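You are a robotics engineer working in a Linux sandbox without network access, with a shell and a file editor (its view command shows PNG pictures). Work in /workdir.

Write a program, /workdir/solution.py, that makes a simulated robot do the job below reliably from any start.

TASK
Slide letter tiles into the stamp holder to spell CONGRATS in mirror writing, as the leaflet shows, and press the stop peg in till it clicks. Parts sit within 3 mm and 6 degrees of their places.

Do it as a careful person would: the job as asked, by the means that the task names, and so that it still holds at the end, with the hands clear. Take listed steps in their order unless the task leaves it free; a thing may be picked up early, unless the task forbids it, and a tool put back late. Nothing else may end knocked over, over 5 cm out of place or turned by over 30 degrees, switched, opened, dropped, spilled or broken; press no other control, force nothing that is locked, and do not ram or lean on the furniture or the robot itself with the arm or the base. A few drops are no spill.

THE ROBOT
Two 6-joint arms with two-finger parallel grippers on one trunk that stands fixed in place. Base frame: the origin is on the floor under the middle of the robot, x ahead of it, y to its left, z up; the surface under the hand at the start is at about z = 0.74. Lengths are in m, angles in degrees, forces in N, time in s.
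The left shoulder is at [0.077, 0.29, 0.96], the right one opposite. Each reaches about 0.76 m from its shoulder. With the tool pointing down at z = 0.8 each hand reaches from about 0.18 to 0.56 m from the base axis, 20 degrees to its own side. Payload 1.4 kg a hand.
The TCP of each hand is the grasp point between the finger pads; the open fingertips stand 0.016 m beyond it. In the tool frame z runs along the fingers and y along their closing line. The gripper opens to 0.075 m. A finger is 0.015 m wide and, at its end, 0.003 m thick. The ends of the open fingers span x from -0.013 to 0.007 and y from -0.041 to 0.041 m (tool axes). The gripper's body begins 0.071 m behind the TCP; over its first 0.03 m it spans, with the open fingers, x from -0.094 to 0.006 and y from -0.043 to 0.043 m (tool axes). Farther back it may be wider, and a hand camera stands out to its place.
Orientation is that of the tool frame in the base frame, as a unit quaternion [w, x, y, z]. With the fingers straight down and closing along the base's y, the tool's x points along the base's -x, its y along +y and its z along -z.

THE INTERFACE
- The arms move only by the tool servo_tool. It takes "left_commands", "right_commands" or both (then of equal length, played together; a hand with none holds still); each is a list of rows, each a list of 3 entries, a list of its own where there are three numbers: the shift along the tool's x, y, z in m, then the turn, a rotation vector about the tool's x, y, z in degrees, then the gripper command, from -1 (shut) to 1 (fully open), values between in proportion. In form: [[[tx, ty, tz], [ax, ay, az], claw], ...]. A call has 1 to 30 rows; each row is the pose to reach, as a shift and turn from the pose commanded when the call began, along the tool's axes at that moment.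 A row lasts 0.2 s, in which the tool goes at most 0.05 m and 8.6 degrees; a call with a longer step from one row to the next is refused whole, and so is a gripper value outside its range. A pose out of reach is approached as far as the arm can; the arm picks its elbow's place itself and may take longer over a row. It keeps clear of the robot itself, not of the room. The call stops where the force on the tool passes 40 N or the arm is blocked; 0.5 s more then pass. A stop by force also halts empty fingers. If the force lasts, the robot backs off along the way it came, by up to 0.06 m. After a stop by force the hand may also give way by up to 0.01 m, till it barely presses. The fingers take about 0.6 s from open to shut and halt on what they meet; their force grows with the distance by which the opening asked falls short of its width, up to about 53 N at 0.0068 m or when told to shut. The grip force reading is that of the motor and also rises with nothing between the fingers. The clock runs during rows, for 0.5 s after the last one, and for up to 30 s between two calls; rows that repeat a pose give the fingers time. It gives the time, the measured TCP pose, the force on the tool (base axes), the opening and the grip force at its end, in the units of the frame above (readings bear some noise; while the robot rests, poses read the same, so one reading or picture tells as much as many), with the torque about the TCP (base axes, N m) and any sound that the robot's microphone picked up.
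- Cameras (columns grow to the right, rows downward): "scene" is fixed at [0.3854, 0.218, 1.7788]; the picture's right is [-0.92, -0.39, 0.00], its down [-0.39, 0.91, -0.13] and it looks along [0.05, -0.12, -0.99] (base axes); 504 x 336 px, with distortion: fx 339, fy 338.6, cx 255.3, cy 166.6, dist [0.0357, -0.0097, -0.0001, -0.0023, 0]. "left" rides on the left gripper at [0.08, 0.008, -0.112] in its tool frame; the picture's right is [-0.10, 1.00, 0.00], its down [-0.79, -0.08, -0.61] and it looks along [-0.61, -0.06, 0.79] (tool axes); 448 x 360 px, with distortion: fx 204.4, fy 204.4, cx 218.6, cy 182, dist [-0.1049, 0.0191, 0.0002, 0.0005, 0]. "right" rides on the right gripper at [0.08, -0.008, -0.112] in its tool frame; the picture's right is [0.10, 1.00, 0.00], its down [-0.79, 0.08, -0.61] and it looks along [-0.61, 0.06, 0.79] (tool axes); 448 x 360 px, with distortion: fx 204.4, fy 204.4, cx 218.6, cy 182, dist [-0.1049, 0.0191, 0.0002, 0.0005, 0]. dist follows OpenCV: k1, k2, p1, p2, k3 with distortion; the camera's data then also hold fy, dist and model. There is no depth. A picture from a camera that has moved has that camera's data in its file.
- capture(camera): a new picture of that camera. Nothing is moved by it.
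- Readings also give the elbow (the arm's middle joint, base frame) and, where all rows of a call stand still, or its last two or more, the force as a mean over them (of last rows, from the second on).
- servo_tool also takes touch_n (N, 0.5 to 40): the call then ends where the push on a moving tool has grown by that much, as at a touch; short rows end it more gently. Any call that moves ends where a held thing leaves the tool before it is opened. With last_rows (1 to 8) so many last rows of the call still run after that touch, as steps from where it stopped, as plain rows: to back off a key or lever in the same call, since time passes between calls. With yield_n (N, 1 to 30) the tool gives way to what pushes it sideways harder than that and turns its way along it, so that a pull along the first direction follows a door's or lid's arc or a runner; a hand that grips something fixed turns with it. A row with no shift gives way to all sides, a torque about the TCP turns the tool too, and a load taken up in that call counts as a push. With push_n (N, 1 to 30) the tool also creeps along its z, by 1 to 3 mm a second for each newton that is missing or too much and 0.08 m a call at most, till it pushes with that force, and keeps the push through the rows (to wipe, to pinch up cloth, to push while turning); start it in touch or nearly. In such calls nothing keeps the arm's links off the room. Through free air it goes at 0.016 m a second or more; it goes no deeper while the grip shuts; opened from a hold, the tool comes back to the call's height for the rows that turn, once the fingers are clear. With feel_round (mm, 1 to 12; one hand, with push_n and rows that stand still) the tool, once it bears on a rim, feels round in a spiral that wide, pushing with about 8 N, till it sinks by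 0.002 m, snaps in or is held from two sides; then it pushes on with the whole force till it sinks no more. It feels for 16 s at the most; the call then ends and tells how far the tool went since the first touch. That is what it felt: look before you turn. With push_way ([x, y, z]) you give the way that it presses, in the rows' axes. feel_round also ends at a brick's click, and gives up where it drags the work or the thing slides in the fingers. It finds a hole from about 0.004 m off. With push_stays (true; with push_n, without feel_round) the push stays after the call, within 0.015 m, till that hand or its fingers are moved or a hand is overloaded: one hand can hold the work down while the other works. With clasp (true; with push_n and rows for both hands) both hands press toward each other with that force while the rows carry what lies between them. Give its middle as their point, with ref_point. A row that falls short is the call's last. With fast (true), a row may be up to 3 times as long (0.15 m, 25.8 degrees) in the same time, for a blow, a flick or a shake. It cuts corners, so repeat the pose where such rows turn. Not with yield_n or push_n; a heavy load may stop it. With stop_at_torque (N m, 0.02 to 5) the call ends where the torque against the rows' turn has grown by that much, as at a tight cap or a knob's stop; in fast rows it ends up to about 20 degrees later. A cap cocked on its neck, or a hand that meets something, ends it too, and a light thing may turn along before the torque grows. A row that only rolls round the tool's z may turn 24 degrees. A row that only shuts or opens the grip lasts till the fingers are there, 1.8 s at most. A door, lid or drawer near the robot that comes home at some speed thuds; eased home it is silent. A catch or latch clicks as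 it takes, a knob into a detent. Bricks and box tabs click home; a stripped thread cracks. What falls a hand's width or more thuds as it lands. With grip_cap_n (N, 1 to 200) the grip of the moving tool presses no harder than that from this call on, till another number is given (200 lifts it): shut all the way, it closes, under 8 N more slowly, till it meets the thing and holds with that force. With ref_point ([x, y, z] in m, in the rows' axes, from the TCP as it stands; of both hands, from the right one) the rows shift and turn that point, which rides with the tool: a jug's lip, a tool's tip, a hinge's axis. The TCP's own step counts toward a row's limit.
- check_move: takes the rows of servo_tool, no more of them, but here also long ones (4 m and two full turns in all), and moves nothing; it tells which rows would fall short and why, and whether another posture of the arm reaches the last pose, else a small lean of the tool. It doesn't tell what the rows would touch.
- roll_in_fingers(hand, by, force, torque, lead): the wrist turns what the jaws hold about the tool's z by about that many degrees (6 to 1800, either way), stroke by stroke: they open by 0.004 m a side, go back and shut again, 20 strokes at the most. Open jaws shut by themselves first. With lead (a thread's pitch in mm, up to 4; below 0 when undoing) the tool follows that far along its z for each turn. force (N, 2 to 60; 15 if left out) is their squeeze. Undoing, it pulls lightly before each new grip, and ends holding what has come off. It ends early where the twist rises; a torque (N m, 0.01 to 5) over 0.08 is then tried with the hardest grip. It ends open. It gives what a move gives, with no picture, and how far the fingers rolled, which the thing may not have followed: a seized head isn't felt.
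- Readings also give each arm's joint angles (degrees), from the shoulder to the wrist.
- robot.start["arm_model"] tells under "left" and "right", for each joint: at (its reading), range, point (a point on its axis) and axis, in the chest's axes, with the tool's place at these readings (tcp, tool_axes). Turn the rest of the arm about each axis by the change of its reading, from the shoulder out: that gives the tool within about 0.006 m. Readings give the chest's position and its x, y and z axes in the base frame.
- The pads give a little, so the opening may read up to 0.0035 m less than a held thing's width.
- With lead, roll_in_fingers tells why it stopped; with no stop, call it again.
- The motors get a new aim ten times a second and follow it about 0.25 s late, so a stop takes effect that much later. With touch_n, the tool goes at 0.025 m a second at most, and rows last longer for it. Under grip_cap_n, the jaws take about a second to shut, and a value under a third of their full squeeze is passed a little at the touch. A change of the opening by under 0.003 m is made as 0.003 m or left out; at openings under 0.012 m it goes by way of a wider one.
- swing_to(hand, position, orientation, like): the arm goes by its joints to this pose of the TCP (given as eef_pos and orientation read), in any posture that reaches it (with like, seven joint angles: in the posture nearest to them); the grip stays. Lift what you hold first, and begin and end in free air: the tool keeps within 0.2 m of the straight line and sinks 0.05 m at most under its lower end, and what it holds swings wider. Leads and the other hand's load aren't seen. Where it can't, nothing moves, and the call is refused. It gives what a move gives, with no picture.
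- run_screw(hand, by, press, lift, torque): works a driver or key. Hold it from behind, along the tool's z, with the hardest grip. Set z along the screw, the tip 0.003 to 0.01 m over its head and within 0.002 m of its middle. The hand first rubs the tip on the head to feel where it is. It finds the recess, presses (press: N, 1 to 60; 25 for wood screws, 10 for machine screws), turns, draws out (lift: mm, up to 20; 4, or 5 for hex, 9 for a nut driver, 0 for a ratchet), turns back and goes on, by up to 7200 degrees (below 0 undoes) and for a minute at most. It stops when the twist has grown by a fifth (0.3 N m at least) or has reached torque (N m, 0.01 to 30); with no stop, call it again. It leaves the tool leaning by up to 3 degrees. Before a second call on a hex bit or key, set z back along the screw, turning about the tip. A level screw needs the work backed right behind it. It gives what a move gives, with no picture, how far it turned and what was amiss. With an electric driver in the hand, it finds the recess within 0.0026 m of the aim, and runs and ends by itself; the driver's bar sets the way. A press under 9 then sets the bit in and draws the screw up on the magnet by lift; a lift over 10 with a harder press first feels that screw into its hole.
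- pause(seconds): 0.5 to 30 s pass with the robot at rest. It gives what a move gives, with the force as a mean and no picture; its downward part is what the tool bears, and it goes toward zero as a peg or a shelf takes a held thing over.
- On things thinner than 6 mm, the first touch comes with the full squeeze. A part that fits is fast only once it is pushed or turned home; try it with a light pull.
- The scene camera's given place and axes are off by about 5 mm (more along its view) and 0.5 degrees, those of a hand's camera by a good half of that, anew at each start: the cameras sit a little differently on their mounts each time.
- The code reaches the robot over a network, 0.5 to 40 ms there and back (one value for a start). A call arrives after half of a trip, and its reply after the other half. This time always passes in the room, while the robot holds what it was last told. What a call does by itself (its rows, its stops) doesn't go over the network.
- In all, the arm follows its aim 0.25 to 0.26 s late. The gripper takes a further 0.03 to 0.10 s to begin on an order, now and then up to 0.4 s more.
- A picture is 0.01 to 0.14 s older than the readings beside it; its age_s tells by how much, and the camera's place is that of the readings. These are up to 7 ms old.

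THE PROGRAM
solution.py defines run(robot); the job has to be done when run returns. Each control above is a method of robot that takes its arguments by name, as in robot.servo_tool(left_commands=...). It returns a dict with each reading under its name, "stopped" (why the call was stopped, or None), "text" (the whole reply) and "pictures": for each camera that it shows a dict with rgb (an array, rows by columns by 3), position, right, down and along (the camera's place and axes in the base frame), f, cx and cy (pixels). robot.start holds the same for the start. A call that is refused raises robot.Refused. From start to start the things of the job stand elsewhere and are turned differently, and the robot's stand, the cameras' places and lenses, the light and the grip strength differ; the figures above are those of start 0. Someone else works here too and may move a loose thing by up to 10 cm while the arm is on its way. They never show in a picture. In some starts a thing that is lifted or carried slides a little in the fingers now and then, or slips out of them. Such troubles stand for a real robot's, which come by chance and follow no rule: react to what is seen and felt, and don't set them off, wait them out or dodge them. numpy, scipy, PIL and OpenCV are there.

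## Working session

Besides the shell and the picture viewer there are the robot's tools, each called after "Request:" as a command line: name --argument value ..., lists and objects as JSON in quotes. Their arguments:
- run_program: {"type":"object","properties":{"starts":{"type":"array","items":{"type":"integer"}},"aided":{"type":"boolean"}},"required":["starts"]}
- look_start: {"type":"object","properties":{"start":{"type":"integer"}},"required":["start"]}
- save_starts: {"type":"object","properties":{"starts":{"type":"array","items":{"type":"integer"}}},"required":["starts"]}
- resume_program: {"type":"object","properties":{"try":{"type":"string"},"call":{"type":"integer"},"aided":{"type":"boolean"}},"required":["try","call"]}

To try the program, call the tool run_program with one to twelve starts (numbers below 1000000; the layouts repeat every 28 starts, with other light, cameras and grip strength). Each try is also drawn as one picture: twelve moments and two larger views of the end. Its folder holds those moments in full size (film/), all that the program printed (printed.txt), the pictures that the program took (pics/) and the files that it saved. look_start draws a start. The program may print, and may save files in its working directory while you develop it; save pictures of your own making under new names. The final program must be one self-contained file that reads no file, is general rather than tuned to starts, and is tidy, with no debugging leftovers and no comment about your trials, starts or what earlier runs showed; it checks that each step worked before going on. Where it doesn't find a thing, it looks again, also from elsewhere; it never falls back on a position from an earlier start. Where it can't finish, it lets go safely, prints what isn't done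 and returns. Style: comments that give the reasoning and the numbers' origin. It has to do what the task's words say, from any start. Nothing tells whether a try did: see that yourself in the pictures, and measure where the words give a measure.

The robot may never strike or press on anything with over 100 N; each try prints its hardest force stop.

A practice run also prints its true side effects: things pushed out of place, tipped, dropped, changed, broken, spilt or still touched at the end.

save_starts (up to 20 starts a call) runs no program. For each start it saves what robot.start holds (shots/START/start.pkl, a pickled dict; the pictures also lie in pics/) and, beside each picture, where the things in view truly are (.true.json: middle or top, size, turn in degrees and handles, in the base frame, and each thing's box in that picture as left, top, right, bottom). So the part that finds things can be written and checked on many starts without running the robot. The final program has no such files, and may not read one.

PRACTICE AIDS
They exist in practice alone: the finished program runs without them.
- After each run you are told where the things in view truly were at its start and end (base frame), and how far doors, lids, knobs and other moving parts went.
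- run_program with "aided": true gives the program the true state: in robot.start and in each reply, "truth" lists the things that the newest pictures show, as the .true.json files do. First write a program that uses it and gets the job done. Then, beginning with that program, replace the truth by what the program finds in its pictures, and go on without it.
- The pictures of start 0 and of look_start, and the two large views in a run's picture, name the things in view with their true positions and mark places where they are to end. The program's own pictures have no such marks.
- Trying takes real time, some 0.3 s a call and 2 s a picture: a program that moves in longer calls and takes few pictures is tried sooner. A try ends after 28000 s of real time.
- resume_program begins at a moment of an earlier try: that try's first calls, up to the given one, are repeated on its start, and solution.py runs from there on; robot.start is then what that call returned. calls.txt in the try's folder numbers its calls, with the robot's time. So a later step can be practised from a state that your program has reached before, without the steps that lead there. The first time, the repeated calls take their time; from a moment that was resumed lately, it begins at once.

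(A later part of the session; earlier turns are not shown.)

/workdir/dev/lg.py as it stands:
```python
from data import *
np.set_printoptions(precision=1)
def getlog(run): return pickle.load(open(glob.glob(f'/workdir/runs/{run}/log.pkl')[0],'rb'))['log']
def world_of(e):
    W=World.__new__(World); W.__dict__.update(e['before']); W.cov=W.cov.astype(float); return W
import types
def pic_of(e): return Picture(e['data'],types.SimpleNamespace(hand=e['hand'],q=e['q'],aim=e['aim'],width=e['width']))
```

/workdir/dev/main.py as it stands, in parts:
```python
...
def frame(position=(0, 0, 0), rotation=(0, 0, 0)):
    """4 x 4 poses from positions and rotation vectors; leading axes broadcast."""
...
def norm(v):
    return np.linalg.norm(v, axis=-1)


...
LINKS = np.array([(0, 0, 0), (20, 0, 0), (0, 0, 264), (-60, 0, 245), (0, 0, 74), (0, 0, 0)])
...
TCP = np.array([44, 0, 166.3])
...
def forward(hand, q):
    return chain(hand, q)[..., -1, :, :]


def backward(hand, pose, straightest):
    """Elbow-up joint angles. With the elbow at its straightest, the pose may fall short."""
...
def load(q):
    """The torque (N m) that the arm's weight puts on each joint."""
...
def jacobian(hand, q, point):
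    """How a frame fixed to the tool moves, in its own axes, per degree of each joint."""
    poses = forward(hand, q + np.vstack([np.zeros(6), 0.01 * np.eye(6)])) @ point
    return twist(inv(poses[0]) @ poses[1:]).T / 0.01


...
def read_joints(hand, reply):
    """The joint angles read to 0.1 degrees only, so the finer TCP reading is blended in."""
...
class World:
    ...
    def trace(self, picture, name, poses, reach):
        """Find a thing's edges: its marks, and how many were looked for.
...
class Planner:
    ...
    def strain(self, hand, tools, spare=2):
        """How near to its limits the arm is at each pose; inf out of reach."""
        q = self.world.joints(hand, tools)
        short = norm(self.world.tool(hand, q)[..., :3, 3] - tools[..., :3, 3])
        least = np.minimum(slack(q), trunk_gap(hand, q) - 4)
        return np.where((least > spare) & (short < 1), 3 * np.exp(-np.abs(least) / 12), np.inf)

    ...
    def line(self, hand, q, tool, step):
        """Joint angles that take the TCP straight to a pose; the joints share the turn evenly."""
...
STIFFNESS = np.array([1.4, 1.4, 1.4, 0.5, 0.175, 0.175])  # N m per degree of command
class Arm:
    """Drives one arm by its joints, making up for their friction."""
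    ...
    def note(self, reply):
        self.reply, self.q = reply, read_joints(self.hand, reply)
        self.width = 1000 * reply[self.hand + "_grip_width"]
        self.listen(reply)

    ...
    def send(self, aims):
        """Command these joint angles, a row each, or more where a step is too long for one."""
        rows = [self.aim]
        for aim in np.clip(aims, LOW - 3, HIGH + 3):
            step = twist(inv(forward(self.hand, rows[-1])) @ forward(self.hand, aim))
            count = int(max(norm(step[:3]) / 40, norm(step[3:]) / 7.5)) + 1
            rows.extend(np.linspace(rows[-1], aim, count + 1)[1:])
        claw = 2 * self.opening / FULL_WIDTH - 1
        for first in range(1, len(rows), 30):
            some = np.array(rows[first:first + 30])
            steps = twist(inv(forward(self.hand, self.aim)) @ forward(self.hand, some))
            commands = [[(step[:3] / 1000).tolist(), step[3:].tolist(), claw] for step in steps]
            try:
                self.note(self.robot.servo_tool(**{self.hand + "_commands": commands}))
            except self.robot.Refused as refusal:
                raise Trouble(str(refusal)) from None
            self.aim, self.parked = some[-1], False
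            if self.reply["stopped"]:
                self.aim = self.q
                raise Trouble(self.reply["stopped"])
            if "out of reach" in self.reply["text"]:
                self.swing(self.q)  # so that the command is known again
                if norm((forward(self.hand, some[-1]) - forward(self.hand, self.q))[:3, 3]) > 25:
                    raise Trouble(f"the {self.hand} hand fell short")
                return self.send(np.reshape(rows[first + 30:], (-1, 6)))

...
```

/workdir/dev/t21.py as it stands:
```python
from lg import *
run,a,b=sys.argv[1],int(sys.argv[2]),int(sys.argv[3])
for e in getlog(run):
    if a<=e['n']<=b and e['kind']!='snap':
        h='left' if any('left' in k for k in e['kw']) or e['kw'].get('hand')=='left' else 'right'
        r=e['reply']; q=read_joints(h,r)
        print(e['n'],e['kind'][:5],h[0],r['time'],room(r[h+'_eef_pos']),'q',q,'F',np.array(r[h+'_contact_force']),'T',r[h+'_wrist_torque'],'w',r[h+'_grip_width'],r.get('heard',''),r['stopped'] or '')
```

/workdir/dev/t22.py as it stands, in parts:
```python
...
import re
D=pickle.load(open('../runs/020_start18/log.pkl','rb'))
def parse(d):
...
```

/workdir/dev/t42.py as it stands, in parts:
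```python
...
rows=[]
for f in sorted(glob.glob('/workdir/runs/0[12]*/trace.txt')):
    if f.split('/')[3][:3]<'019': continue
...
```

```bash
cd /workdir/dev; python t21.py 028_start50 62 84 | grep servo | sed 's/  */ /g' | cut -c1-140; echo; python t21.py 028_start50 660 690 | grep servo | sed 's/  */ /g' | cut -c1-140; echo; grep "== draw" ../runs/02[12]_start*/trace.txt | sed 's#../runs/##; s#/trace.txt##'; sed -n 55,90p ../runs/031_start63/calls.txt | tr '\n' ';' | sed 's/servo_tool/sv/g; s/capture/c/g; s/pause/p/g'
```

```text
62 servo r 125.3 [ 300.9 -341.5 385.3] q [ -9.8 -14.9 85. 79.8 -0. 0.1] F [-2. 1.2 -4.3] T [-0.03, -0.04, -0.08] w 0.0 
63 servo r 126.6 [ 300.3 -342. 385.6] q [ -9.9 -14.9 84.8 80.1 -0.1 -0.1] F [-0.9 0.8 -0.8] T [0.0, -0.02, -0.03] w 0.0 
65 servo l 133.9 [514.9 221.1 58.5] q [ -7.9 49.1 75.5 48.1 -7.2 -55.9] F [-2. 0.1 -0.7] T [-0.03, 0.03, -0.08] w 0.075 
66 servo l 134.8 [514.9 221.1 58.5] q [ -7.9 49.1 75.5 48.1 -7.2 -55.9] F [-2.1 0. 0. ] T [-0.01, 0.0, 0.0] w 0.075 
69 servo l 138.8 [517.4 220.5 26.1] q [ -8. 52.4 77.2 42.7 -7.3 -56.2] F [0.9 0.2 1.3] T [-0.06, 0.07, -0.02] w 0.075 
72 servo l 141.0 [517.3 220.6 25.8] q [ -8. 52.4 77.3 42.7 -7.3 -56.2] F [-0.8 -0.2 4.1] T [0.01, 0.36, -0.08] w 0.0579 
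73 servo l 142.4 [514.6 218.5 27.5] q [ -8.2 50.6 80.5 40. -6.9 -56.1] F [11.8 1.7 1.4] T [-0.04, 0.52, 0.01] w 0.0579 
74 servo l 143.7 [513.8 218.1 27.3] q [ -8.2 50. 81.7 38.9 -6.9 -56.1] F [11.2 3.3 2.8] T [0.01, 0.53, 0.02] w 0.0579 
75 servo l 145.0 [513.3 217.6 26.9] q [ -8.3 50. 81.8 38.8 -6.9 -56.1] F [12.1 4.3 4.8] T [0.01, 0.55, 0.21] w 0.0579 
76 servo l 146.4 [512.7 217.5 26.5] q [ -8.3 50. 82. 38.7 -6.8 -56.1] F [12.3 5.1 5.9] T [0.07, 0.51, 0.15] w 0.0579 
77 servo l 147.7 [512.2 217.2 26. ] q [ -8.3 49.9 82.3 38.4 -6.8 -56.1] F [12.5 5. 6.3] T [0.2, 0.42, 0.21] w 0.0579 
78 servo l 149.1 [510.8 216.9 25.1] q [ -8.3 49.8 82.7 38.2 -6.7 -56.1] F [12.3 5.7 7.8] T [0.23, 0.48, 0.23] w 0.0579 
79 servo l 150.4 [509.2 216.6 24.3] q [ -8.4 49.5 83.5 37.6 -6.7 -56.1] F [15.1 7.6 8.2] T [0.19, 0.54, 0.23] w 0.0579 
80 servo l 151.7 [508.5 216.5 24. ] q [ -8.4 49.1 84.3 36.9 -6.6 -56. ] F [14.4 6.5 8.4] T [0.32, 0.35, 0.27] w 0.0579 
81 servo l 153.1 [505.4 214.8 23.6] q [ -8.6 48.9 84.8 36.8 -6.4 -55.5] F [15.2 6.3 9.2] T [0.45, 0.34, 0.38] w 0.0579 
82 servo l 154.4 [496.4 209.6 22.4] q [ -9.4 48.4 86.1 36.9 -6. -54.6] F [14.4 7. 11.3] T [0.52, 0.18, 0.22] w 0.0579 
83 servo l 155.7 [486.4 204.1 21.8] q [-10.1 46.7 89.4 35.2 -5.4 -54.3] F [15.6 6.7 9.7] T [0.6, 0.16, 0.04] w 0.0582 
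84 servo l 157.1 [473.6 198.4 20.6] q [-10.9 45. 93.2 33.4 -4.9 -54.3] F [16.4 7. 8.8] T [0.63, 0.2, -0.15] w 0.0582 

662 servo l 1084.1 [461.2 193.5 26.1] q [-12.7 42.7 95.6 33.9 -7.1 -55.2] F [-0.6 1.2 4.5] T [-0.41, -0.18, -0.18] w 0.0579 
663 servo l 1085.4 [482.6 217.8 33.2] q [-10.2 42.9 93.4 34.4 -11. -59.9] F [ -6.6 0.8 -12.1] T [-0.08, 0.06, -0.12] w 0.0579 
664 servo l 1086.8 [509.2 228.6 32.3] q [ -8.4 47. 86. 36.8 -11.1 -59.3] F [ -8.1 -0.1 -11.8] T [-0.09, -0.05, 0.02] w 0.0579 
665 servo l 1088.1 [535.2 241.1 32.3] q [ -6.5 51.7 77.2 40.2 -11.1 -57.9] F [ -8.8 0.7 -12.7] T [-0.09, -0.1, 0.05] w 0.0579 
666 servo l 1089.8 [534.3 241. 27.4] q [ -6.5 52.3 77.2 40. -11.1 -57.9] F [ 1.3 1.2 -4. ] T [-0.09, 0.37, -0.08] w 0.0579 
667 servo l 1091.0 [534.4 240.7 27.5] q [ -6.6 52.3 77.2 40. -11.1 -57.9] F [ 1.8 0.3 -1. ] T [0.0, -0.03, 0.01] w 0.075 
668 servo l 1093.1 [532.9 241.1 59.7] q [ -6.5 49.3 74.9 45.7 -11. -57.9] F [-0.2 0. -1.6] T [-0.02, -0.03, 0.05] w 0.075 
672 servo l 1102.0 [300.8 342.5 384.2] q [ 9.9 -15.2 85.5 79.3 -0.2 -0.4] F [-0.1 -1.9 -0.8] T [0.01, 0.0, 0.01] w 0.075 
673 servo l 1102.9 [300.8 342.6 384.3] q [ 9.9 -15.2 85.5 79.3 -0.2 -0.4] F [-0.4 -1. -0.8] T [0.04, 0.02, 0.05] w 0.075 

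021_start1:== draw_holder [] at call 71
021_start12:== draw_holder [] at call 69
021_start12:== draw_holder [] at call 144
021_start18:== draw_holder [] at call 71
021_start7:== draw_holder [] at call 70
022_start22:== draw [] at call 61
022_start22:== draw [] at call 131
022_start22:== draw [] at call 1059
022_start22:== draw [] at call 1092
022_start7:== draw [] at call 59
55 101.0 s c;56 104.0 s sv;57 105.0 s p;58 105.0 s c;59 123.0 s sv;60 124.4 s sv;61 125.1 s swing_to;62 131.6 s sv;63 133.4 s sv;64 134.4 s p;65 134.4 s c;66 136.1 s sv;67 138.8 s sv;68 139.8 s p;69 139.9 s c;70 141.6 s sv;71 143.1 s sv;72 144.6 s sv;73 146.2 s sv;74 147.7 s sv;75 149.2 s sv;76 150.2 s p;77 150.2 s c;78 151.7 s sv;79 153.1 s sv;80 154.4 s sv;81 155.7 s sv;82 157.0 s sv;83 158.3 s sv;84 159.7 s sv;85 161.0 s sv;86 162.8 s sv;87 163.8 s p;88 165.0 s sv;89 167.3 s sv;90 168.1 s swing_to;
```

```bash
cd /workdir/dev; cat > t50.py <<'EOF'
from lg import *
run,a,b=sys.argv[1],int(sys.argv[2]),int(sys.argv[3])
cmd=None
for e in getlog(run):
    if e['n']>b: break
    if e['kind']=='snap': hand=e['hand']; cmd=forward(hand,e['aim']); continue
    if e['kind']=='servo_tool' and cmd is not None and hand+'_commands' in e['kw']:
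        row=e['kw'][hand+'_commands'][-1]; cmd=cmd@frame(np.array(row[0])*1e3,row[1])
        if e['n']>=a:
            r=e['reply']; q=read_joints(hand,r); aim=backward(hand,cmd,0); T=forward(hand,q)
            J=jacobian(hand,q,np.eye(4)); F=np.array(r[hand+'_contact_force']); M=np.array(r[hand+'_wrist_torque'])
            tau=-(np.degrees(F@(T[:3,:3]@J[:3]))/1e3+M@(T[:3,:3]@J[3:]))
            print(e['n'],'d',aim-q,'K d',(aim-q)*STIFFNESS,'tau',tau,'lead',(cmd-T)[:3,3],'F',F)
EOF
python t50.py 032_start63 147 156 | sed 's/  */ /g'; python t50.py 028_start50 78 88 | sed 's/  */ /g';  python t50.py 027_start7 846 855 | sed 's/  */ /g'
```

```text
147 d [-0.4 1.4 0.4 -0.9 0.1 -0.5] K d [-0.6 2. 0.6 -0.5 0. -0.1] tau [-0.6 1.3 0.3 -0.4 -0.2 -0.1] lead [ -4.7 -3.3 -12.9] F [-1.1 1.7 3.6]
148 d [-0.6 -0.5 2. 5.4 1.6 -1.7] K d [-0.9 -0.7 2.8 2.7 0.3 -0.3] tau [-1.4 2.4 3.7 2.2 0.3 -0.5] lead [-36. -3.4 -6.3] F [10.4 1.4 1.6]
149 d [-0.8 0.4 2.2 7.2 2. -2.2] K d [-1.1 0.5 3. 3.6 0.4 -0.4] tau [-1.5 2.5 3.8 2.2 0.4 -0.6] lead [-48.5 -3.6 -13.8] F [10.5 1.8 1.9]
150 d [-1. 1.2 2.7 8.2 2.3 -2.5] K d [-1.4 1.7 3.7 4.1 0.4 -0.4] tau [-1.5 2.5 3.5 2. 0.4 -0.4] lead [-59.6 -3.6 -21. ] F [9.2 1.7 2.2]
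151 d [-1.1 1.9 3.2 9.3 2.7 -2.7] K d [-1.6 2.7 4.5 4.6 0.5 -0.5] tau [-1.5 4.5 5.2 2.6 0.3 -0.4] lead [-71.2 -3.3 -27.4] F [11.5 1.2 5.9]
152 d [-1.3 2.4 3.7 10.4 3.2 -3. ] K d [-1.8 3.3 5.1 5.2 0.6 -0.5] tau [-1.9 4.9 5.6 2.7 0.4 -0.5] lead [-81. -3.6 -30.8] F [12.3 1.9 6.5]
153 d [-1.5 2.8 3.9 11.9 3.5 -3.3] K d [-2. 3.9 5.5 5.9 0.6 -0.6] tau [-2.1 4.9 5.1 2.4 0.5 -0.5] lead [-90.9 -3.5 -33.5] F [10.4 2.7 7. ]
154 d [-1.6 3. 4.3 12.8 3.9 -3.5] K d [-2.2 4.2 6. 6.4 0.7 -0.6] tau [-2.7 5.4 5.9 2.8 0.7 -0.6] lead [-98.6 -3.6 -34.5] F [12.5 3.7 7.4]
155 d [-1.8 3.4 4.6 14.5 4.1 -3.6] K d [-2.5 4.7 6.4 7.2 0.7 -0.6] tau [-2.7 6.3 7.1 3.4 0.7 -0.7] lead [-109.8 -3. -36.3] F [15.5 3.1 8.3]
156 d [-2.2 4.2 5.2 16.6 4.8 -3.6] K d [-3. 5.8 7.3 8.3 0.8 -0.6] tau [-0.5 -0.8 -0.6 -0.2 -0. 0.1] lead [-126.6 -4. -42.8] F [-0.5 1. -1.7]
78 d [-2.9 2.5 4.1 10.4 7.8 2. ] K d [-4.1 3.6 5.7 5.2 1.4 0.4] tau [-3.8 5.1 5.5 2.4 1.4 0.4] lead [-88.5 -28.6 -23.5] F [12.3 5.7 7.8]
79 d [-3.2 2.9 4.3 11.7 8.7 2.2] K d [-4.5 4. 6. 5.9 1.5 0.4] tau [-4.9 5.7 6.5 2.9 1.7 0.4] lead [-97.8 -31.2 -24. ] F [15.1 7.6 8.2]
80 d [-3.6 3.2 4.6 13.1 9.6 2.3] K d [-5.1 4.5 6.4 6.6 1.7 0.4] tau [-4.4 5.9 6.5 3. 1.6 0.5] lead [-108. -34. -24.7] F [14.4 6.5 8.4]
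81 d [-3.7 3.6 4.8 14. 10.3 2. ] K d [-5.2 5. 6.7 7. 1.8 0.4] tau [-4.5 6.3 7. 3.2 1.8 0.6] lead [-114.8 -34.9 -25. ] F [15.2 6.3 9.2]
82 d [-3.5 3.8 5.2 14.3 10.9 1.1] K d [-4.9 5.3 7.3 7.1 1.9 0.2] tau [-4.6 7.1 7.2 3.1 1.9 0.4] lead [-118.6 -32.8 -23.8] F [14.4 7. 11.3]
83 d [-3.4 3.6 5.4 14.5 10.5 0.1] K d [-4.7 5. 7.5 7.2 1.8 0. ] tau [-4.4 6.6 7.3 3.3 2. 0.2] lead [-119.4 -29.3 -21.9] F [15.6 6.7 9.7]
84 d [-3.2 3.4 5.2 14.6 10.3 -0.6] K d [-4.5 4.8 7.3 7.3 1.8 -0.1] tau [-4.4 6.2 7.3 3.4 2.1 0. ] lead [-118.4 -25.8 -19.3] F [16.4 7. 8.8]
85 d [-2.5 3.4 5.2 13.3 10.5 -1.3] K d [-3.4 4.7 7.3 6.7 1.8 -0.2] tau [-3.3 6.3 7.3 3.2 1.6 -0. ] lead [-111.6 -20.2 -16.9] F [15.9 4.6 9.8]
86 d [-0.3 0.3 0.4 0.8 0.6 -0.1] K d [-0.4 0.5 0.6 0.4 0.1 -0. ] tau [-0.5 0.1 0.6 0.2 0.2 0. ] lead [-8. -2.1 -3.7] F [2.5 0.5 0.1]
87 d [-0.3 0.3 0.4 0.7 0.6 -0.1] K d [-0.4 0.4 0.6 0.4 0.1 -0. ] tau [-0.2 0.5 0.6 0.3 0.1 0. ] lead [-8. -2.1 -3.5] F [1. 0.2 0.7]
88 d [ 0.1 -2.1 -0.9 0.5 -0.2 0.1] K d [ 0.1 -2.9 -1.3 0.3 -0. 0. ] tau [-0.2 -1.4 -0.9 -0.1 0.1 -0. ] lead [ 9.1 -0.5 17.8] F [-0.2 0.6 -3.6]
846 d [ 0. 1.2 0.8 -1. 0.6 -0.7] K d [ 0. 1.7 1.1 -0.5 0.1 -0.1] tau [-0. 2. 1.6 0.5 -0. -0.2] lead [ -6.3 -0.1 -13.1] F [ 1.9 -0.2 3.9]
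847 d [-0.4 -2.6 -4.3 -6. 1.3 -0.3] K d [-0.5 -3.6 -6. -3. 0.2 -0.1] tau [-0.5 -6.6 -6.1 -2.8 0.3 0.1] lead [ 49.5 -24.2 60.1] F [ -7.6 3.6 -10.4]
848 d [-0.5 -2.9 -4.7 -7.1 1.6 -0.3] K d [-0.6 -4. -6.6 -3.5 0.3 -0. ] tau [ 0.3 -7.1 -6.3 -2.9 0.1 0.1] lead [ 55.1 -27.9 68.3] F [ -7.7 2.1 -11.2]
849 d [-0.5 -3.1 -5. -7.9 1.7 -0.2] K d [-0.6 -4.3 -7. -4. 0.3 -0. ] tau [ 0.3 -7.7 -6.9 -3.2 0.1 0.1] lead [ 59.3 -30. 75.6] F [ -8.2 2.4 -11.9]
850 d [-0.3 -3.1 -5. -8.3 2. -0.1] K d [-0.5 -4.3 -7. -4.2 0.3 -0. ] tau [ 0. -8. -7.1 -3.3 0.2 0. ] lead [ 58.8 -29.6 78.3] F [ -7.9 2.8 -12.6]
851 d [-0.4 -3.1 -5.2 -7.3 1.8 -0.3] K d [-0.5 -4.4 -7.3 -3.7 0.3 -0. ] tau [-0. -8.6 -7.5 -3.5 0.2 0. ] lead [ 55.7 -28.9 79.1] F [ -8.5 3.1 -13.2]
852 d [-0.4 -3.2 -5.2 -7.3 1.7 -0.3] K d [-0.5 -4.5 -7.3 -3.7 0.3 -0.1] tau [-0.2 -8.8 -7.6 -3.5 0.2 0.1] lead [ 55. -28.5 81. ] F [ -8.6 3.5 -13.2]
853 d [-0.4 -3.4 -5.3 -7.3 1.5 -0.5] K d [-0.5 -4.7 -7.4 -3.7 0.3 -0.1] tau [ 0.4 -9. -7.6 -3.6 0.1 0. ] lead [ 54.4 -28.5 83.7] F [ -9.3 2.8 -13.2]
854 d [-0.4 -3.3 -5.5 -7.4 1.4 -0.7] K d [-0.6 -4.6 -7.8 -3.7 0.2 -0.1] tau [ 0.5 -9.4 -7.9 -3.8 -0. 0. ] lead [ 54.7 -28.8 85.8] F [-10.1 2.9 -13.4]
855 d [-0.3 -3.5 -5.2 -7.5 1.3 -0.8] K d [-0.5 -4.9 -7.3 -3.8 0.2 -0.1] tau [-0.2 -9.3 -7.8 -3.8 0.2 0. ] lead [ 53.3 -27.6 86.9] F [-10. 4.2 -12.9]
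```

```bash
cd /workdir/dev; cat > t51.py <<'EOF'
from lg import *
import cv2
rows=[]
for run in ['028_start50','027_start7','032_start63','030_start51','030_start52','030_start39','030_start44','029_start43','028_start46']:
  cmd=None
  for e in getlog(run):
    if e['kind']=='snap': hand=e['hand']; cmd=forward(hand,e['aim']); continue
    if e['kind']=='swing_to' or (e['kind']=='servo_tool' and (e['reply']['stopped'] or 'out of reach' in e['reply']['text'])): cmd=None
    if e['kind']=='servo_tool' and cmd is not None and hand+'_commands' in e['kw']:
        row=e['kw'][hand+'_commands'][-1]; cmd=cmd@frame(np.array(row[0])*1e3,row[1])
        r=e['reply']; q=read_joints(hand,r); aim=backward(hand,cmd,0); T=forward(hand,q)
        J=jacobian(hand,q,np.eye(4)); F=np.array(r[hand+'_contact_force']); M=np.array(r[hand+'_wrist_torque'])
        tau=-(np.degrees(F@(T[:3,:3]@J[:3]))/1e3+M@(T[:3,:3]@J[3:]))
        rows.append([*(aim-q),*tau,r[hand+'_grip_width']>0.055 and row[2]<0])
R=np.array(rows,float); np.save('t51.npy',R)
ims=[]
for j in range(6):
    im=np.full((400,400,3),255,np.uint8); sx=12 if j>=3 else 20; sy=40 if j>=3 else 15
    for k in range(-16,17,2): cv2.line(im,(200+k*sx,0),(200+k*sx,400),(230,230,230))
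    for k in range(-12,13): cv2.line(im,(0,200+k*sy),(400,200+k*sy),(230,230,230))
    cv2.line(im,(0,200),(400,200),0); cv2.line(im,(200,0),(200,400),0)
    cv2.line(im,(0,int(200+200/sx*STIFFNESS[j]*sy)),(400,int(200-200/sx*STIFFNESS[j]*sy)),(0,180,0))
    for r in R: cv2.circle(im,(int(200+sx*r[j]),int(200-sy*r[6+j])),2 if r[-1] else 1,(0,0,255) if r[-1] else (255,0,0),-1)
    cv2.putText(im,f'j{j} grid 2deg x 1Nm',(4,14),0,.5,0); ims.append(im)
cv2.imwrite('m.png',np.vstack([np.hstack(ims[:3]),np.hstack(ims[3:])]))
EOF
python t51.py
```

```text
(no output)
```

View /workdir/dev/m.png

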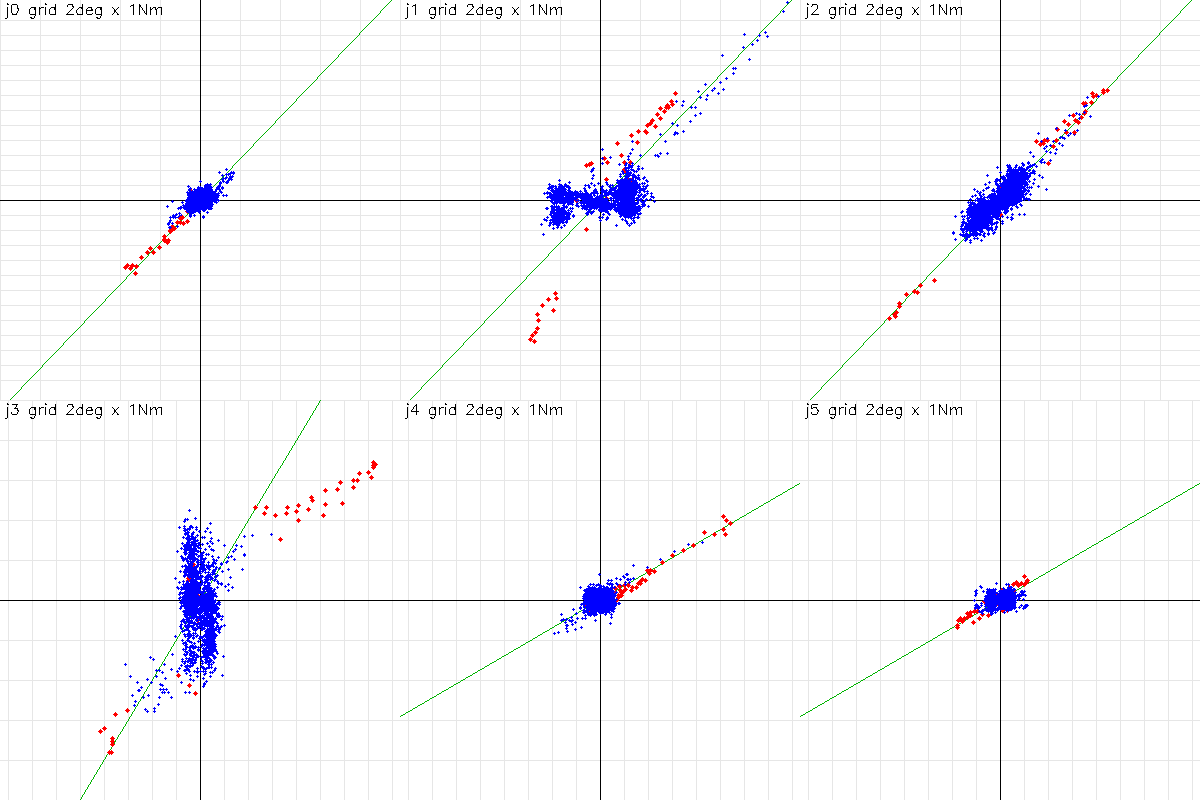

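```bash
cd /workdir/dev; cat > t52.py <<'EOF'
from lg import *
import os
from scipy.optimize import least_squares
np.set_printoptions(precision=3)
if not os.path.exists('t52.pkl'):
  rows=[]
  for run in ['028_start50','027_start7','032_start63','030_start51','030_start52','030_start39','030_start44','029_start43','028_start46']:
    cmd=None
    for e in getlog(run):
      if e['kind']=='snap': hand=e['hand']; cmd=forward(hand,e['aim']); continue
      if e['kind']=='swing_to' or (e['kind']=='servo_tool' and (e['reply']['stopped'] or 'out of reach' in e['reply']['text'])): cmd=None
      if e['kind']=='servo_tool' and cmd is not None and hand+'_commands' in e['kw']:
        row=e['kw'][hand+'_commands'][-1]; cmd=cmd@frame(np.array(row[0])*1e3,row[1])
        r=e['reply']; q=read_joints(hand,r); aim=backward(hand,cmd,0); T=forward(hand,q)
        J=jacobian(hand,q,np.eye(4)); J=np.vstack([np.degrees(T[:3,:3]@J[:3])/1e3,T[:3,:3]@J[3:]])
        rows.append((run,e['n'],aim-q,J,np.array([*r[hand+'_contact_force'],*r[hand+'_wrist_torque']]),q,r[hand+'_grip_width']>0.055 and row[2]<0))
  pickle.dump(rows,open('t52.pkl','wb'))
rows=pickle.load(open('t52.pkl','rb'))
D=np.array([r[2] for r in rows]); J=np.array([r[3] for r in rows]); Wr=np.array([r[4] for r in rows]); big=np.abs(D).max(1)>3.2
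def pred(p,D,J):
    K=p[:6]; A=J@np.swapaxes(J,1,2)+np.diag([p[7]**2]*3+[p[6]**2]*3)
    return -np.linalg.solve(A,(J@(K*D)[...,None]))[...,0]
sc=np.array([1,1,1,10,10,10])
for name,m in (('all',np.ones(len(D),bool)),('big',big)):
    f=lambda p:((pred(p,D[m],J[m])-Wr[m])*sc).ravel()
    s=least_squares(f,[1.4,1.4,1.4,.3,.175,.175,.5,.01],loss='soft_l1'); print(name,m.sum(),s.x,f(s.x).reshape(-1,6).std(0)/sc,Wr[m].std(0))
EOF
python t52.py
```

```text
all 2357 [ 0.773  0.6    1.213  0.16   0.272  0.328  2.46  -0.069] [1.8   1.271 2.144 0.047 0.056 0.034] [3.445 2.307 3.139 0.057 0.063 0.05 ]
big 112 [ 1.322  1.473  1.607  0.073  0.211  0.416  1.802 -0.111] [2.287 1.138 2.481 0.144 0.123 0.05 ] [8.139 4.391 9.49  0.152 0.172 0.115]
```

```bash
cd /workdir/dev; cat > t53.py <<'EOF'
from lg import *
rows=pickle.load(open('t52.pkl','rb'))
for K4 in (0.175,0.5):
  K=np.array([1.4,1.4,1.4,K4,.175,.175]); print('K4',K4)
  for a,b in zip(rows,rows[1:]):
    run,n,d,J,w,q,gr=b
    if gr and a[6] and np.abs(q-a[5]).max()>1.8 and np.abs(d).max()>3:
        lead=Arm.lead(None,q,np.clip((q-a[5])/0.2,-1,1))
        t=np.linalg.solve(J.T,K*(d-lead)); print(run,n,'dq',q-a[5],'on holder F',t[:3],'T',t[3:].round(2).tolist())
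EOF
python t53.py | sed 's/  */ /g'
```

```text
K4 0.175
028_start50 73 dq [-0.2 -1.9 3.2 -2.7 0.4 0.1] on holder F [-4.7 -2.5 -2.4] T [0.03, -0.12, 0.01]
028_start50 83 dq [-0.7 -1.6 3.3 -1.7 0.6 0.3] on holder F [ -8.6 -8.4 -12.9] T [-0.17, 0.85, 0.19]
028_start50 84 dq [-0.9 -1.8 3.8 -1.8 0.5 0. ] on holder F [ -7.7 -8.1 -12.5] T [-0.15, 1.15, 0.16]
028_start50 85 dq [-1.6 -2.2 4.3 -0.6 0.2 -0.2] on holder F [ -8.2 -5.6 -13.1] T [-0.6, 0.9, 0.15]
028_start50 663 dq [ 2.5 0.1 -2.2 0.5 -3.9 -4.7] on holder F [ 3.3 -1.2 9.8] T [0.33, 0.52, 0.0]
028_start50 664 dq [ 1.9 4.1 -7.4 2.4 -0.1 0.6] on holder F [ 7.7 -1.6 12.4] T [0.44, 1.86, 0.16]
028_start50 665 dq [ 1.9 4.6 -8.7 3.4 0. 1.4] on holder F [ 9.8 -1.6 12.9] T [0.49, 2.47, 0.15]
027_start7 847 dq [-0.3 0.3 -2.6 3.5 0. 0.1] on holder F [ 5.6 -1.9 11.4] T [0.21, 1.14, -0.02]
027_start7 851 dq [-0.1 2.1 -3.8 1. 0. -0. ] on holder F [10.7 -3.8 13.2] T [0.66, 2.33, -0.22]
027_start7 852 dq [-0.2 2.7 -5.2 2.5 -0. -0.1] on holder F [11.6 -3.7 13.2] T [0.68, 2.5, -0.31]
027_start7 853 dq [-0.2 2.9 -5.4 2.7 -0. 0. ] on holder F [11.9 -4.2 13.5] T [0.77, 2.63, -0.19]
027_start7 854 dq [-0.2 2.7 -5.3 2.8 -0. 0. ] on holder F [16.5 -5.9 13.6] T [1.17, 3.63, -0.23]
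027_start7 855 dq [-0.2 2.8 -5.6 2.8 0. -0. ] on holder F [12.5 -4.4 13.5] T [0.81, 2.69, -0.14]
032_start63 148 dq [ 0. -2. 3.8 -3.5 0.3 0.1] on holder F [-1.7 -2.2 -2.2] T [0.33, 0.65, 0.26]
032_start63 170 dq [-0.1 -2.1 3.9 -3.6 0.3 -0.1] on holder F [ 0.9 -1.5 -2.1] T [0.3, 1.3, 0.02]
K4 0.5
028_start50 73 dq [-0.2 -1.9 3.2 -2.7 0.4 0.1] on holder F [ 1.1 -3.9 2.5] T [0.63, 3.11, 0.19]
028_start50 83 dq [-0.7 -1.6 3.3 -1.7 0.6 0.3] on holder F [ 5.7 -12.3 1. ] T [1.76, 9.37, 0.47]
028_start50 84 dq [-0.9 -1.8 3.8 -1.8 0.5 0. ] on holder F [ 6.1 -12. 1.8] T [1.92, 9.56, 0.38]
028_start50 85 dq [-1.6 -2.2 4.3 -0.6 0.2 -0.2] on holder F [ 3.7 -9.4 0.4] T [1.49, 8.31, 0.33]
028_start50 663 dq [ 2.5 0.1 -2.2 0.5 -3.9 -4.7] on holder F [ 1.1 -0.3 7.3] T [0.01, -0.91, -0.19]
028_start50 664 dq [ 1.9 4.1 -7.4 2.4 -0.1 0.6] on holder F [ 6.1 -1. 10.9] T [0.27, 0.91, 0.04]
028_start50 665 dq [ 1.9 4.6 -8.7 3.4 0. 1.4] on holder F [ 8.5 -1.2 11.9] T [0.38, 1.74, 0.06]
027_start7 847 dq [-0.3 0.3 -2.6 3.5 0. 0.1] on holder F [-0.9 -0.4 5.3] T [-1.25, -2.87, 0.36]
027_start7 851 dq [-0.1 2.1 -3.8 1. 0. -0. ] on holder F [ 2.4 -1.8 6. ] T [-1.21, -2.58, 0.24]
027_start7 852 dq [-0.2 2.7 -5.2 2.5 -0. -0.1] on holder F [ 2.7 -1.3 6.1] T [-1.25, -2.53, 0.17]
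027_start7 853 dq [-0.2 2.9 -5.4 2.7 -0. 0. ] on holder F [ 2.3 -1.6 6.5] T [-1.24, -2.55, 0.29]
027_start7 854 dq [-0.2 2.7 -5.3 2.8 -0. 0. ] on holder F [ 5.9 -2.9 6.6] T [-0.93, -1.77, 0.27]
027_start7 855 dq [-0.2 2.8 -5.6 2.8 0. -0. ] on holder F [ 0.4 -0.8 6.4] T [-1.46, -3.08, 0.4]
032_start63 148 dq [ 0. -2. 3.8 -3.5 0.3 0.1] on holder F [ 4.9 -3.1 3.3] T [1.11, 4.37, 0.02]
032_start63 170 dq [-0.1 -2.1 3.9 -3.6 0.3 -0.1] on holder F [ 7.6 -2.4 3.5] T [1.1, 5.1, -0.23]
```

```bash
cd /workdir/dev; cat > t54.py <<'EOF'
from lg import *
import re
for d in sorted(glob.glob('/workdir/runs/02[789]*/trace.txt')+glob.glob('/workdir/runs/03*/trace.txt')):
    run=d.split('/')[-2]; calls=[int(c) for c in re.findall(r'== press .* at call (\d+)',open(d).read())]
    if not calls: continue
    log=getlog(run); L={e['n']:e for e in log}
    for c in calls:
        e=L[c]; hand=e['hand']; cmd=forward(hand,e['aim']); n=c; last=None
        while True:
            n+=1; e=L[n]; r=e['reply']; row=e['kw'][hand+'_commands'][-1]; cmd=cmd@frame(np.array(row[0])*1e3,row[1])
            q=read_joints(hand,r)
            if r.get('heard') or r['stopped'] or n>c+11: break
            last=np.array(r[hand+'_contact_force'])
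        T=forward(hand,q); lever=norm((T[:3,:3]@(TCP+LINKS[4]+25*Z))[:2])
        print(run[:3],run[9:],'step',3+3*(n-c),'lead %.0f'%norm((cmd-T)[:3,3]),'lever %.0f'%lever,'F before',last,r.get('heard',''),(r['stopped'] or '')[28:60])
EOF
python t54.py | sed 's/  */ /g'
```

```text
027 7 step 18 lead 138 lever 121 F before [-1.3 -0.1 19.1] snap 
028 28 step 18 lead 90 lever 93 F before [-1.2 -1.3 18. ] snap 
028 31 step 18 lead 98 lever 36 F before [-1.2 -0.5 17.2] snap 
028 32 step 18 lead 80 lever 33 F before [ 1. -0.2 16.5] snap 
028 33 step 18 lead 82 lever 46 F before [ 1. -0.7 15.9] snap 
028 46 step 21 lead 79 lever 90 F before [ 1.7 0.3 17.8] snap 
028 50 step 30 lead 108 lever 20 F before [ 2. -1.7 27.2] snap 
029 34 step 21 lead 87 lever 16 F before [ 0.8 -0.4 19. ] snap 
029 38 step 15 lead 58 lever 51 F before [-1.4 -0.2 13.6] snap 
029 41 step 21 lead 71 lever 44 F before [ 2.1 0.7 18.6] snap 
029 42 step 21 lead 53 lever 43 F before [ 0.3 -0.1 17.7] snap 
029 43 step 27 lead 90 lever 9 F before [ 0.3 0.8 25.2] snap 
029 45 step 21 lead 62 lever 7 F before [-1. 0.3 19.1] snap 
030 39 step 15 lead 72 lever 33 F before [ 0.6 0. 11.8] snap 
030 44 step 12 lead 57 lever 43 F before [ 1.4 1.5 10.6] snap 
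030 47 step 27 lead 70 lever 58 F before [ 1.7 -0.1 22.7] snap 
030 48 step 15 lead 67 lever 20 F before [-0.5 -0.1 14. ] snap 
030 49 step 15 lead 58 lever 5 F before [ 1.2 0.8 13.5] snap 
030 51 step 27 lead 114 lever 37 F before [-1.3 -0.8 25.6] snap ): the force on the tool passed 
030 52 step 15 lead 68 lever 35 F before [ 0.3 0.3 12.5] snap 
030 53 step 27 lead 74 lever 15 F before [ 0.8 0.6 23.1] snap 
032 55 step 24 lead 104 lever 19 F before [-1.7 -0.2 22.1] snap 
```

```bash
cd /workdir/runs/031_start55; cat printed.txt; grep -v -E "servo_tool$|pause$|capture$|swing_to$" calls.txt | head; grep -n swing calls.txt | awk '{print $2"s"}' | tr '\n' ' '; echo; ls pics | head -4; ls pics | wc -l; ls film
```

```text
stopped in row 11 (left hand): the held thing left the tool; the commanded pose is now the measured one
4.5s 8.3s 59.4s 122.5s 453.5s 678.3s 704.5s 838.3s 941.9s 
000_left.json
000_left.png
000_right.json
000_right.png
264
00_0s.png
01_44s.png
02_73s.png
03_129s.png
04_167s.png
05_242s.png
06_299s.png
07_413s.png
08_514s.png
09_711s.png
10_836s.png
11_942s.png
```

```bash
cd /workdir/runs/031_start55; awk '$2>430 && $2<500' calls.txt | tr '\n' ';' | sed 's/servo_tool/sv/g; s/capture/C/g; s/pause/p/g; s/ s / /g'; echo; ls pics | grep png | sed -n '60,75p' | tr '\n' ' '; cat pics/$(ls pics | grep json | sed -n 60p) | head -c 400
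```

```text
255 430.9 sv;256 431.9 p;257 431.9 C;258 433.6 sv;259 435.1 sv;260 436.1 p;261 436.2 C;262 438.3 sv;263 439.3 p;264 439.3 C;265 441.5 sv;266 443.4 sv;267 444.4 p;268 444.4 C;269 451.5 sv;270 452.8 sv;271 453.5 swing_to;272 460.2 sv;273 461.5 sv;274 462.5 p;275 462.5 C;276 464.1 sv;277 466.1 sv;278 468.0 sv;279 470.1 sv;280 472.2 sv;281 474.6 sv;282 476.9 sv;283 479.4 sv;284 482.2 sv;285 484.1 sv;286 487.4 sv;287 489.5 sv;288 494.7 sv;289 495.7 p;290 495.7 C;291 497.1 p;292 497.1 C;
287_left.png 290_left.png 293_left.png 298_left.png 301_left.png 305_left.png 313_right.png 329_right.png 331_right.png 335_right.png 338_right.png 342_right.png 346_right.png 349_right.png 352_right.png 357_right.png {"position": [0.4597, 0.1837, 0.8699], "right": [-0.0527, 0.9981, 0.0333], "down": [0.5248, -0.0007, 0.8512], "along": [0.8496, 0.0623, -0.5238], "f": 204.4, "cx": 218.6, "cy": 182.0, "fy": 204.4, "dist": [-0.1049, 0.0191, 0.0002, 0.0005, 0], "model": "radial", "age_s": 0.021}
```

```bash
cd /workdir/runs/031_start55; grep -B5 -A5 swing calls.txt | tr '\n' ';' | sed 's/servo_tool/sv/g; s/capture/C/g; s/pause/p/g; s/ s / /g; s/--/\n/g'
```

```text
1 3.7 sv;2 4.5 swing_to;3 7.6 sv;4 8.3 swing_to;5 11.2 sv;6 12.2 p;7 12.3 C;8 16.7 sv;9 17.7 p;
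;27 49.7 C;28 52.7 sv;29 53.7 p;30 53.7 C;31 58.7 sv;32 59.4 swing_to;33 62.3 sv;34 63.3 p;35 63.3 C;36 67.8 sv;37 68.8 p;
;55 103.3 sv;56 104.3 p;57 104.3 C;58 120.4 sv;59 121.8 sv;60 122.5 swing_to;61 129.3 sv;62 131.4 sv;63 132.5 p;64 132.5 C;65 134.2 sv;
;266 443.4 sv;267 444.4 p;268 444.4 C;269 451.5 sv;270 452.8 sv;271 453.5 swing_to;272 460.2 sv;273 461.5 sv;274 462.5 p;275 462.5 C;276 464.1 sv;
;399 667.2 C;400 668.6 p;401 668.6 C;402 675.4 sv;403 677.5 sv;404 678.3 swing_to;405 684.8 sv;406 686.5 sv;407 687.5 p;408 687.5 C;409 689.3 sv;
;415 697.5 p;416 697.5 C;417 701.0 sv;418 702.0 p;419 703.7 sv;420 704.5 swing_to;421 705.5 p;422 705.5 C;423 711.2 sv;424 712.2 p;425 712.2 C;
;507 828.1 sv;508 829.1 p;509 829.1 C;510 836.2 sv;511 837.6 sv;512 838.3 swing_to;513 844.8 sv;514 846.1 sv;515 847.1 p;516 847.2 C;517 849.0 sv;
;574 931.5 sv;575 932.6 p;576 932.6 C;577 939.4 sv;578 941.1 sv;579 941.9 swing_to;
```

```bash
cd /workdir/runs/031_start55; sed -n 405,450p calls.txt | tr '\n' ';' | sed 's/servo_tool/sv/g; s/capture/C/g; s/pause/p/g; s/ s / /g'; python - <<'EOF'
import cv2,glob,numpy as np
fs=[f for f in sorted(glob.glob('pics/*.png')) if 411<=int(f[5:8])<=445][:8]
ims=[]
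for f in fs:
    im=cv2.imread(f); cv2.putText(im,f[5:],(4,16),0,.55,(0,255,255)); ims.append(im)
cv2.imwrite('/workdir/dev/m.png',np.vstack([np.hstack(ims[:4]),np.hstack(ims[4:8])]))
EOF
```

```text
405 684.8 sv;406 686.5 sv;407 687.5 p;408 687.5 C;409 689.3 sv;410 692.0 sv;411 693.1 p;412 693.1 C;413 694.4 sv;414 696.5 sv;415 697.5 p;416 697.5 C;417 701.0 sv;418 702.0 p;419 703.7 sv;420 704.5 swing_to;421 705.5 p;422 705.5 C;423 711.2 sv;424 712.2 p;425 712.2 C;426 715.0 sv;427 716.0 p;428 716.0 C;429 717.4 sv;430 719.5 sv;431 720.5 p;432 720.5 C;433 726.0 sv;434 727.0 p;435 727.0 C;436 729.4 sv;437 730.4 p;438 730.5 C;439 732.2 sv;440 733.8 sv;441 734.8 p;442 734.8 C;443 736.6 sv;444 738.1 sv;445 739.1 p;446 739.1 C;447 740.9 sv;448 741.9 p;449 742.0 C;450 744.1 sv;Traceback (most recent call last):
  File "<stdin>", line 6, in <module>
    return _nx.concatenate(arrs, 0, dtype=dtype, casting=casting)
           ~~~~~~~~~~~~~~~^^^^^^^^^^^^^^^^^^^^^^^^^^^^^^^^^^^^^^^
ValueError: all the input array dimensions except for the concatenation axis must match exactly, but along dimension 1, the array at index 0 has size 1792 and the array at index 1 has size 1344
```

View /workdir/dev/m.png

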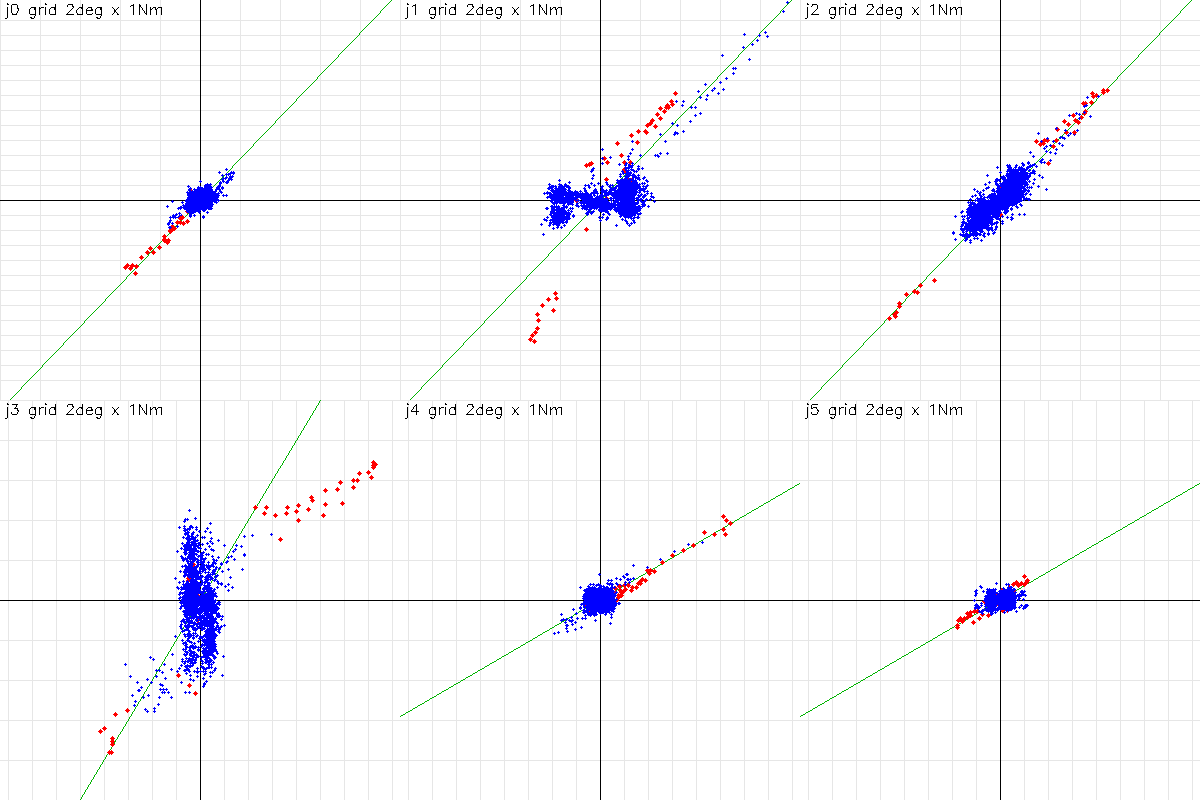

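```bash
cd /workdir; cat > dev/mont.py <<'EOF'
# usage: mont.py run first last [scale] -> dev/m.png from the run's own pictures
import cv2,glob,sys,numpy as np
run,a,b=sys.argv[1],int(sys.argv[2]),int(sys.argv[3])
fs=[f for f in sorted(glob.glob(f'/workdir/runs/{run}/pics/*.png'),key=lambda f:int(f.split('/')[-1].split('_')[0])) if a<=int(f.split('/')[-1].split('_')[0])<=b][:8]
ims=[]
for f in fs:
    im=cv2.resize(cv2.imread(f),(448,360)); cv2.putText(im,f.split('/')[-1],(4,16),0,.55,(0,255,255)); ims.append(im)
ims+=[ims[0]*0]*(-len(ims)%4)
cv2.imwrite('/workdir/dev/m.png',np.vstack([np.hstack(ims[i:i+4]) for i in range(0,len(ims),4)]))
EOF
python dev/mont.py 031_start55 400 440
```

```text
(no output)
```

View /workdir/dev/m.png

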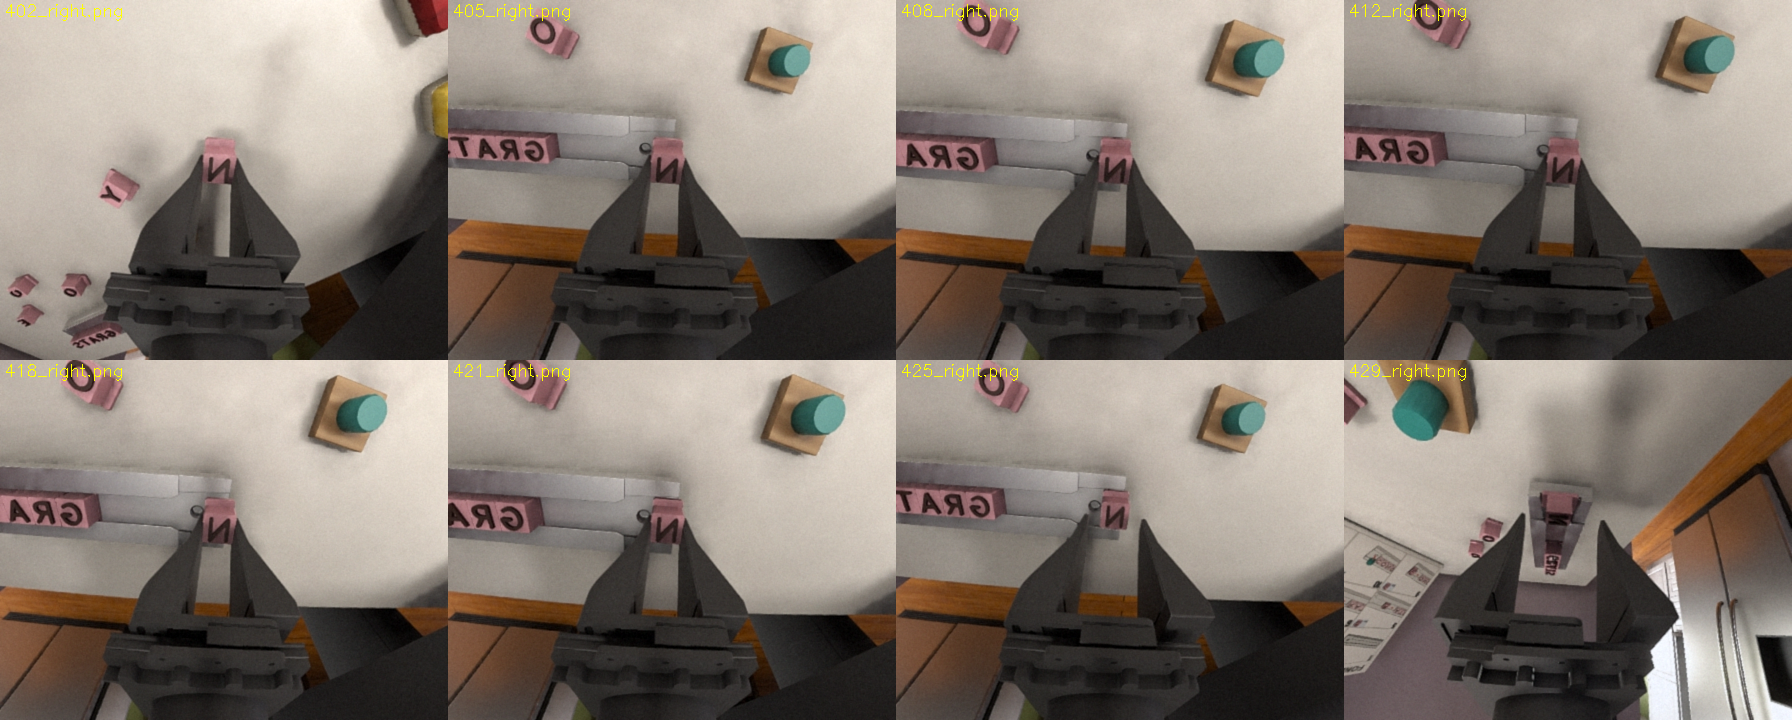

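```bash
cd /workdir; ls runs/031_start55/pics | grep png | tr '\n' ' ' | cut -c1150-1700; python dev/mont.py 031_start55 452 490
```

```text
412_right.png 418_right.png 421_right.png 425_right.png 429_right.png 443_right.png 445_right.png 453_left.png 457_left.png 461_left.png 467_left.png 471_left.png 474_left.png 478_left.png 481_left.png 484_left.png 488_left.png 492_left.png 495_left.png 498_left.png 503_left.png 506_left.png 519_left.png 521_left.png 524_left.png 528_left.png 535_left.png 539_left.png 543_left.png 547_left.png 550_left.png 553_left.png 557_left.png 565_right.png 577_right.png 579_right.png 582_right.png 586_right.png 591_right.png 595_right.png 598_right.png 601
```

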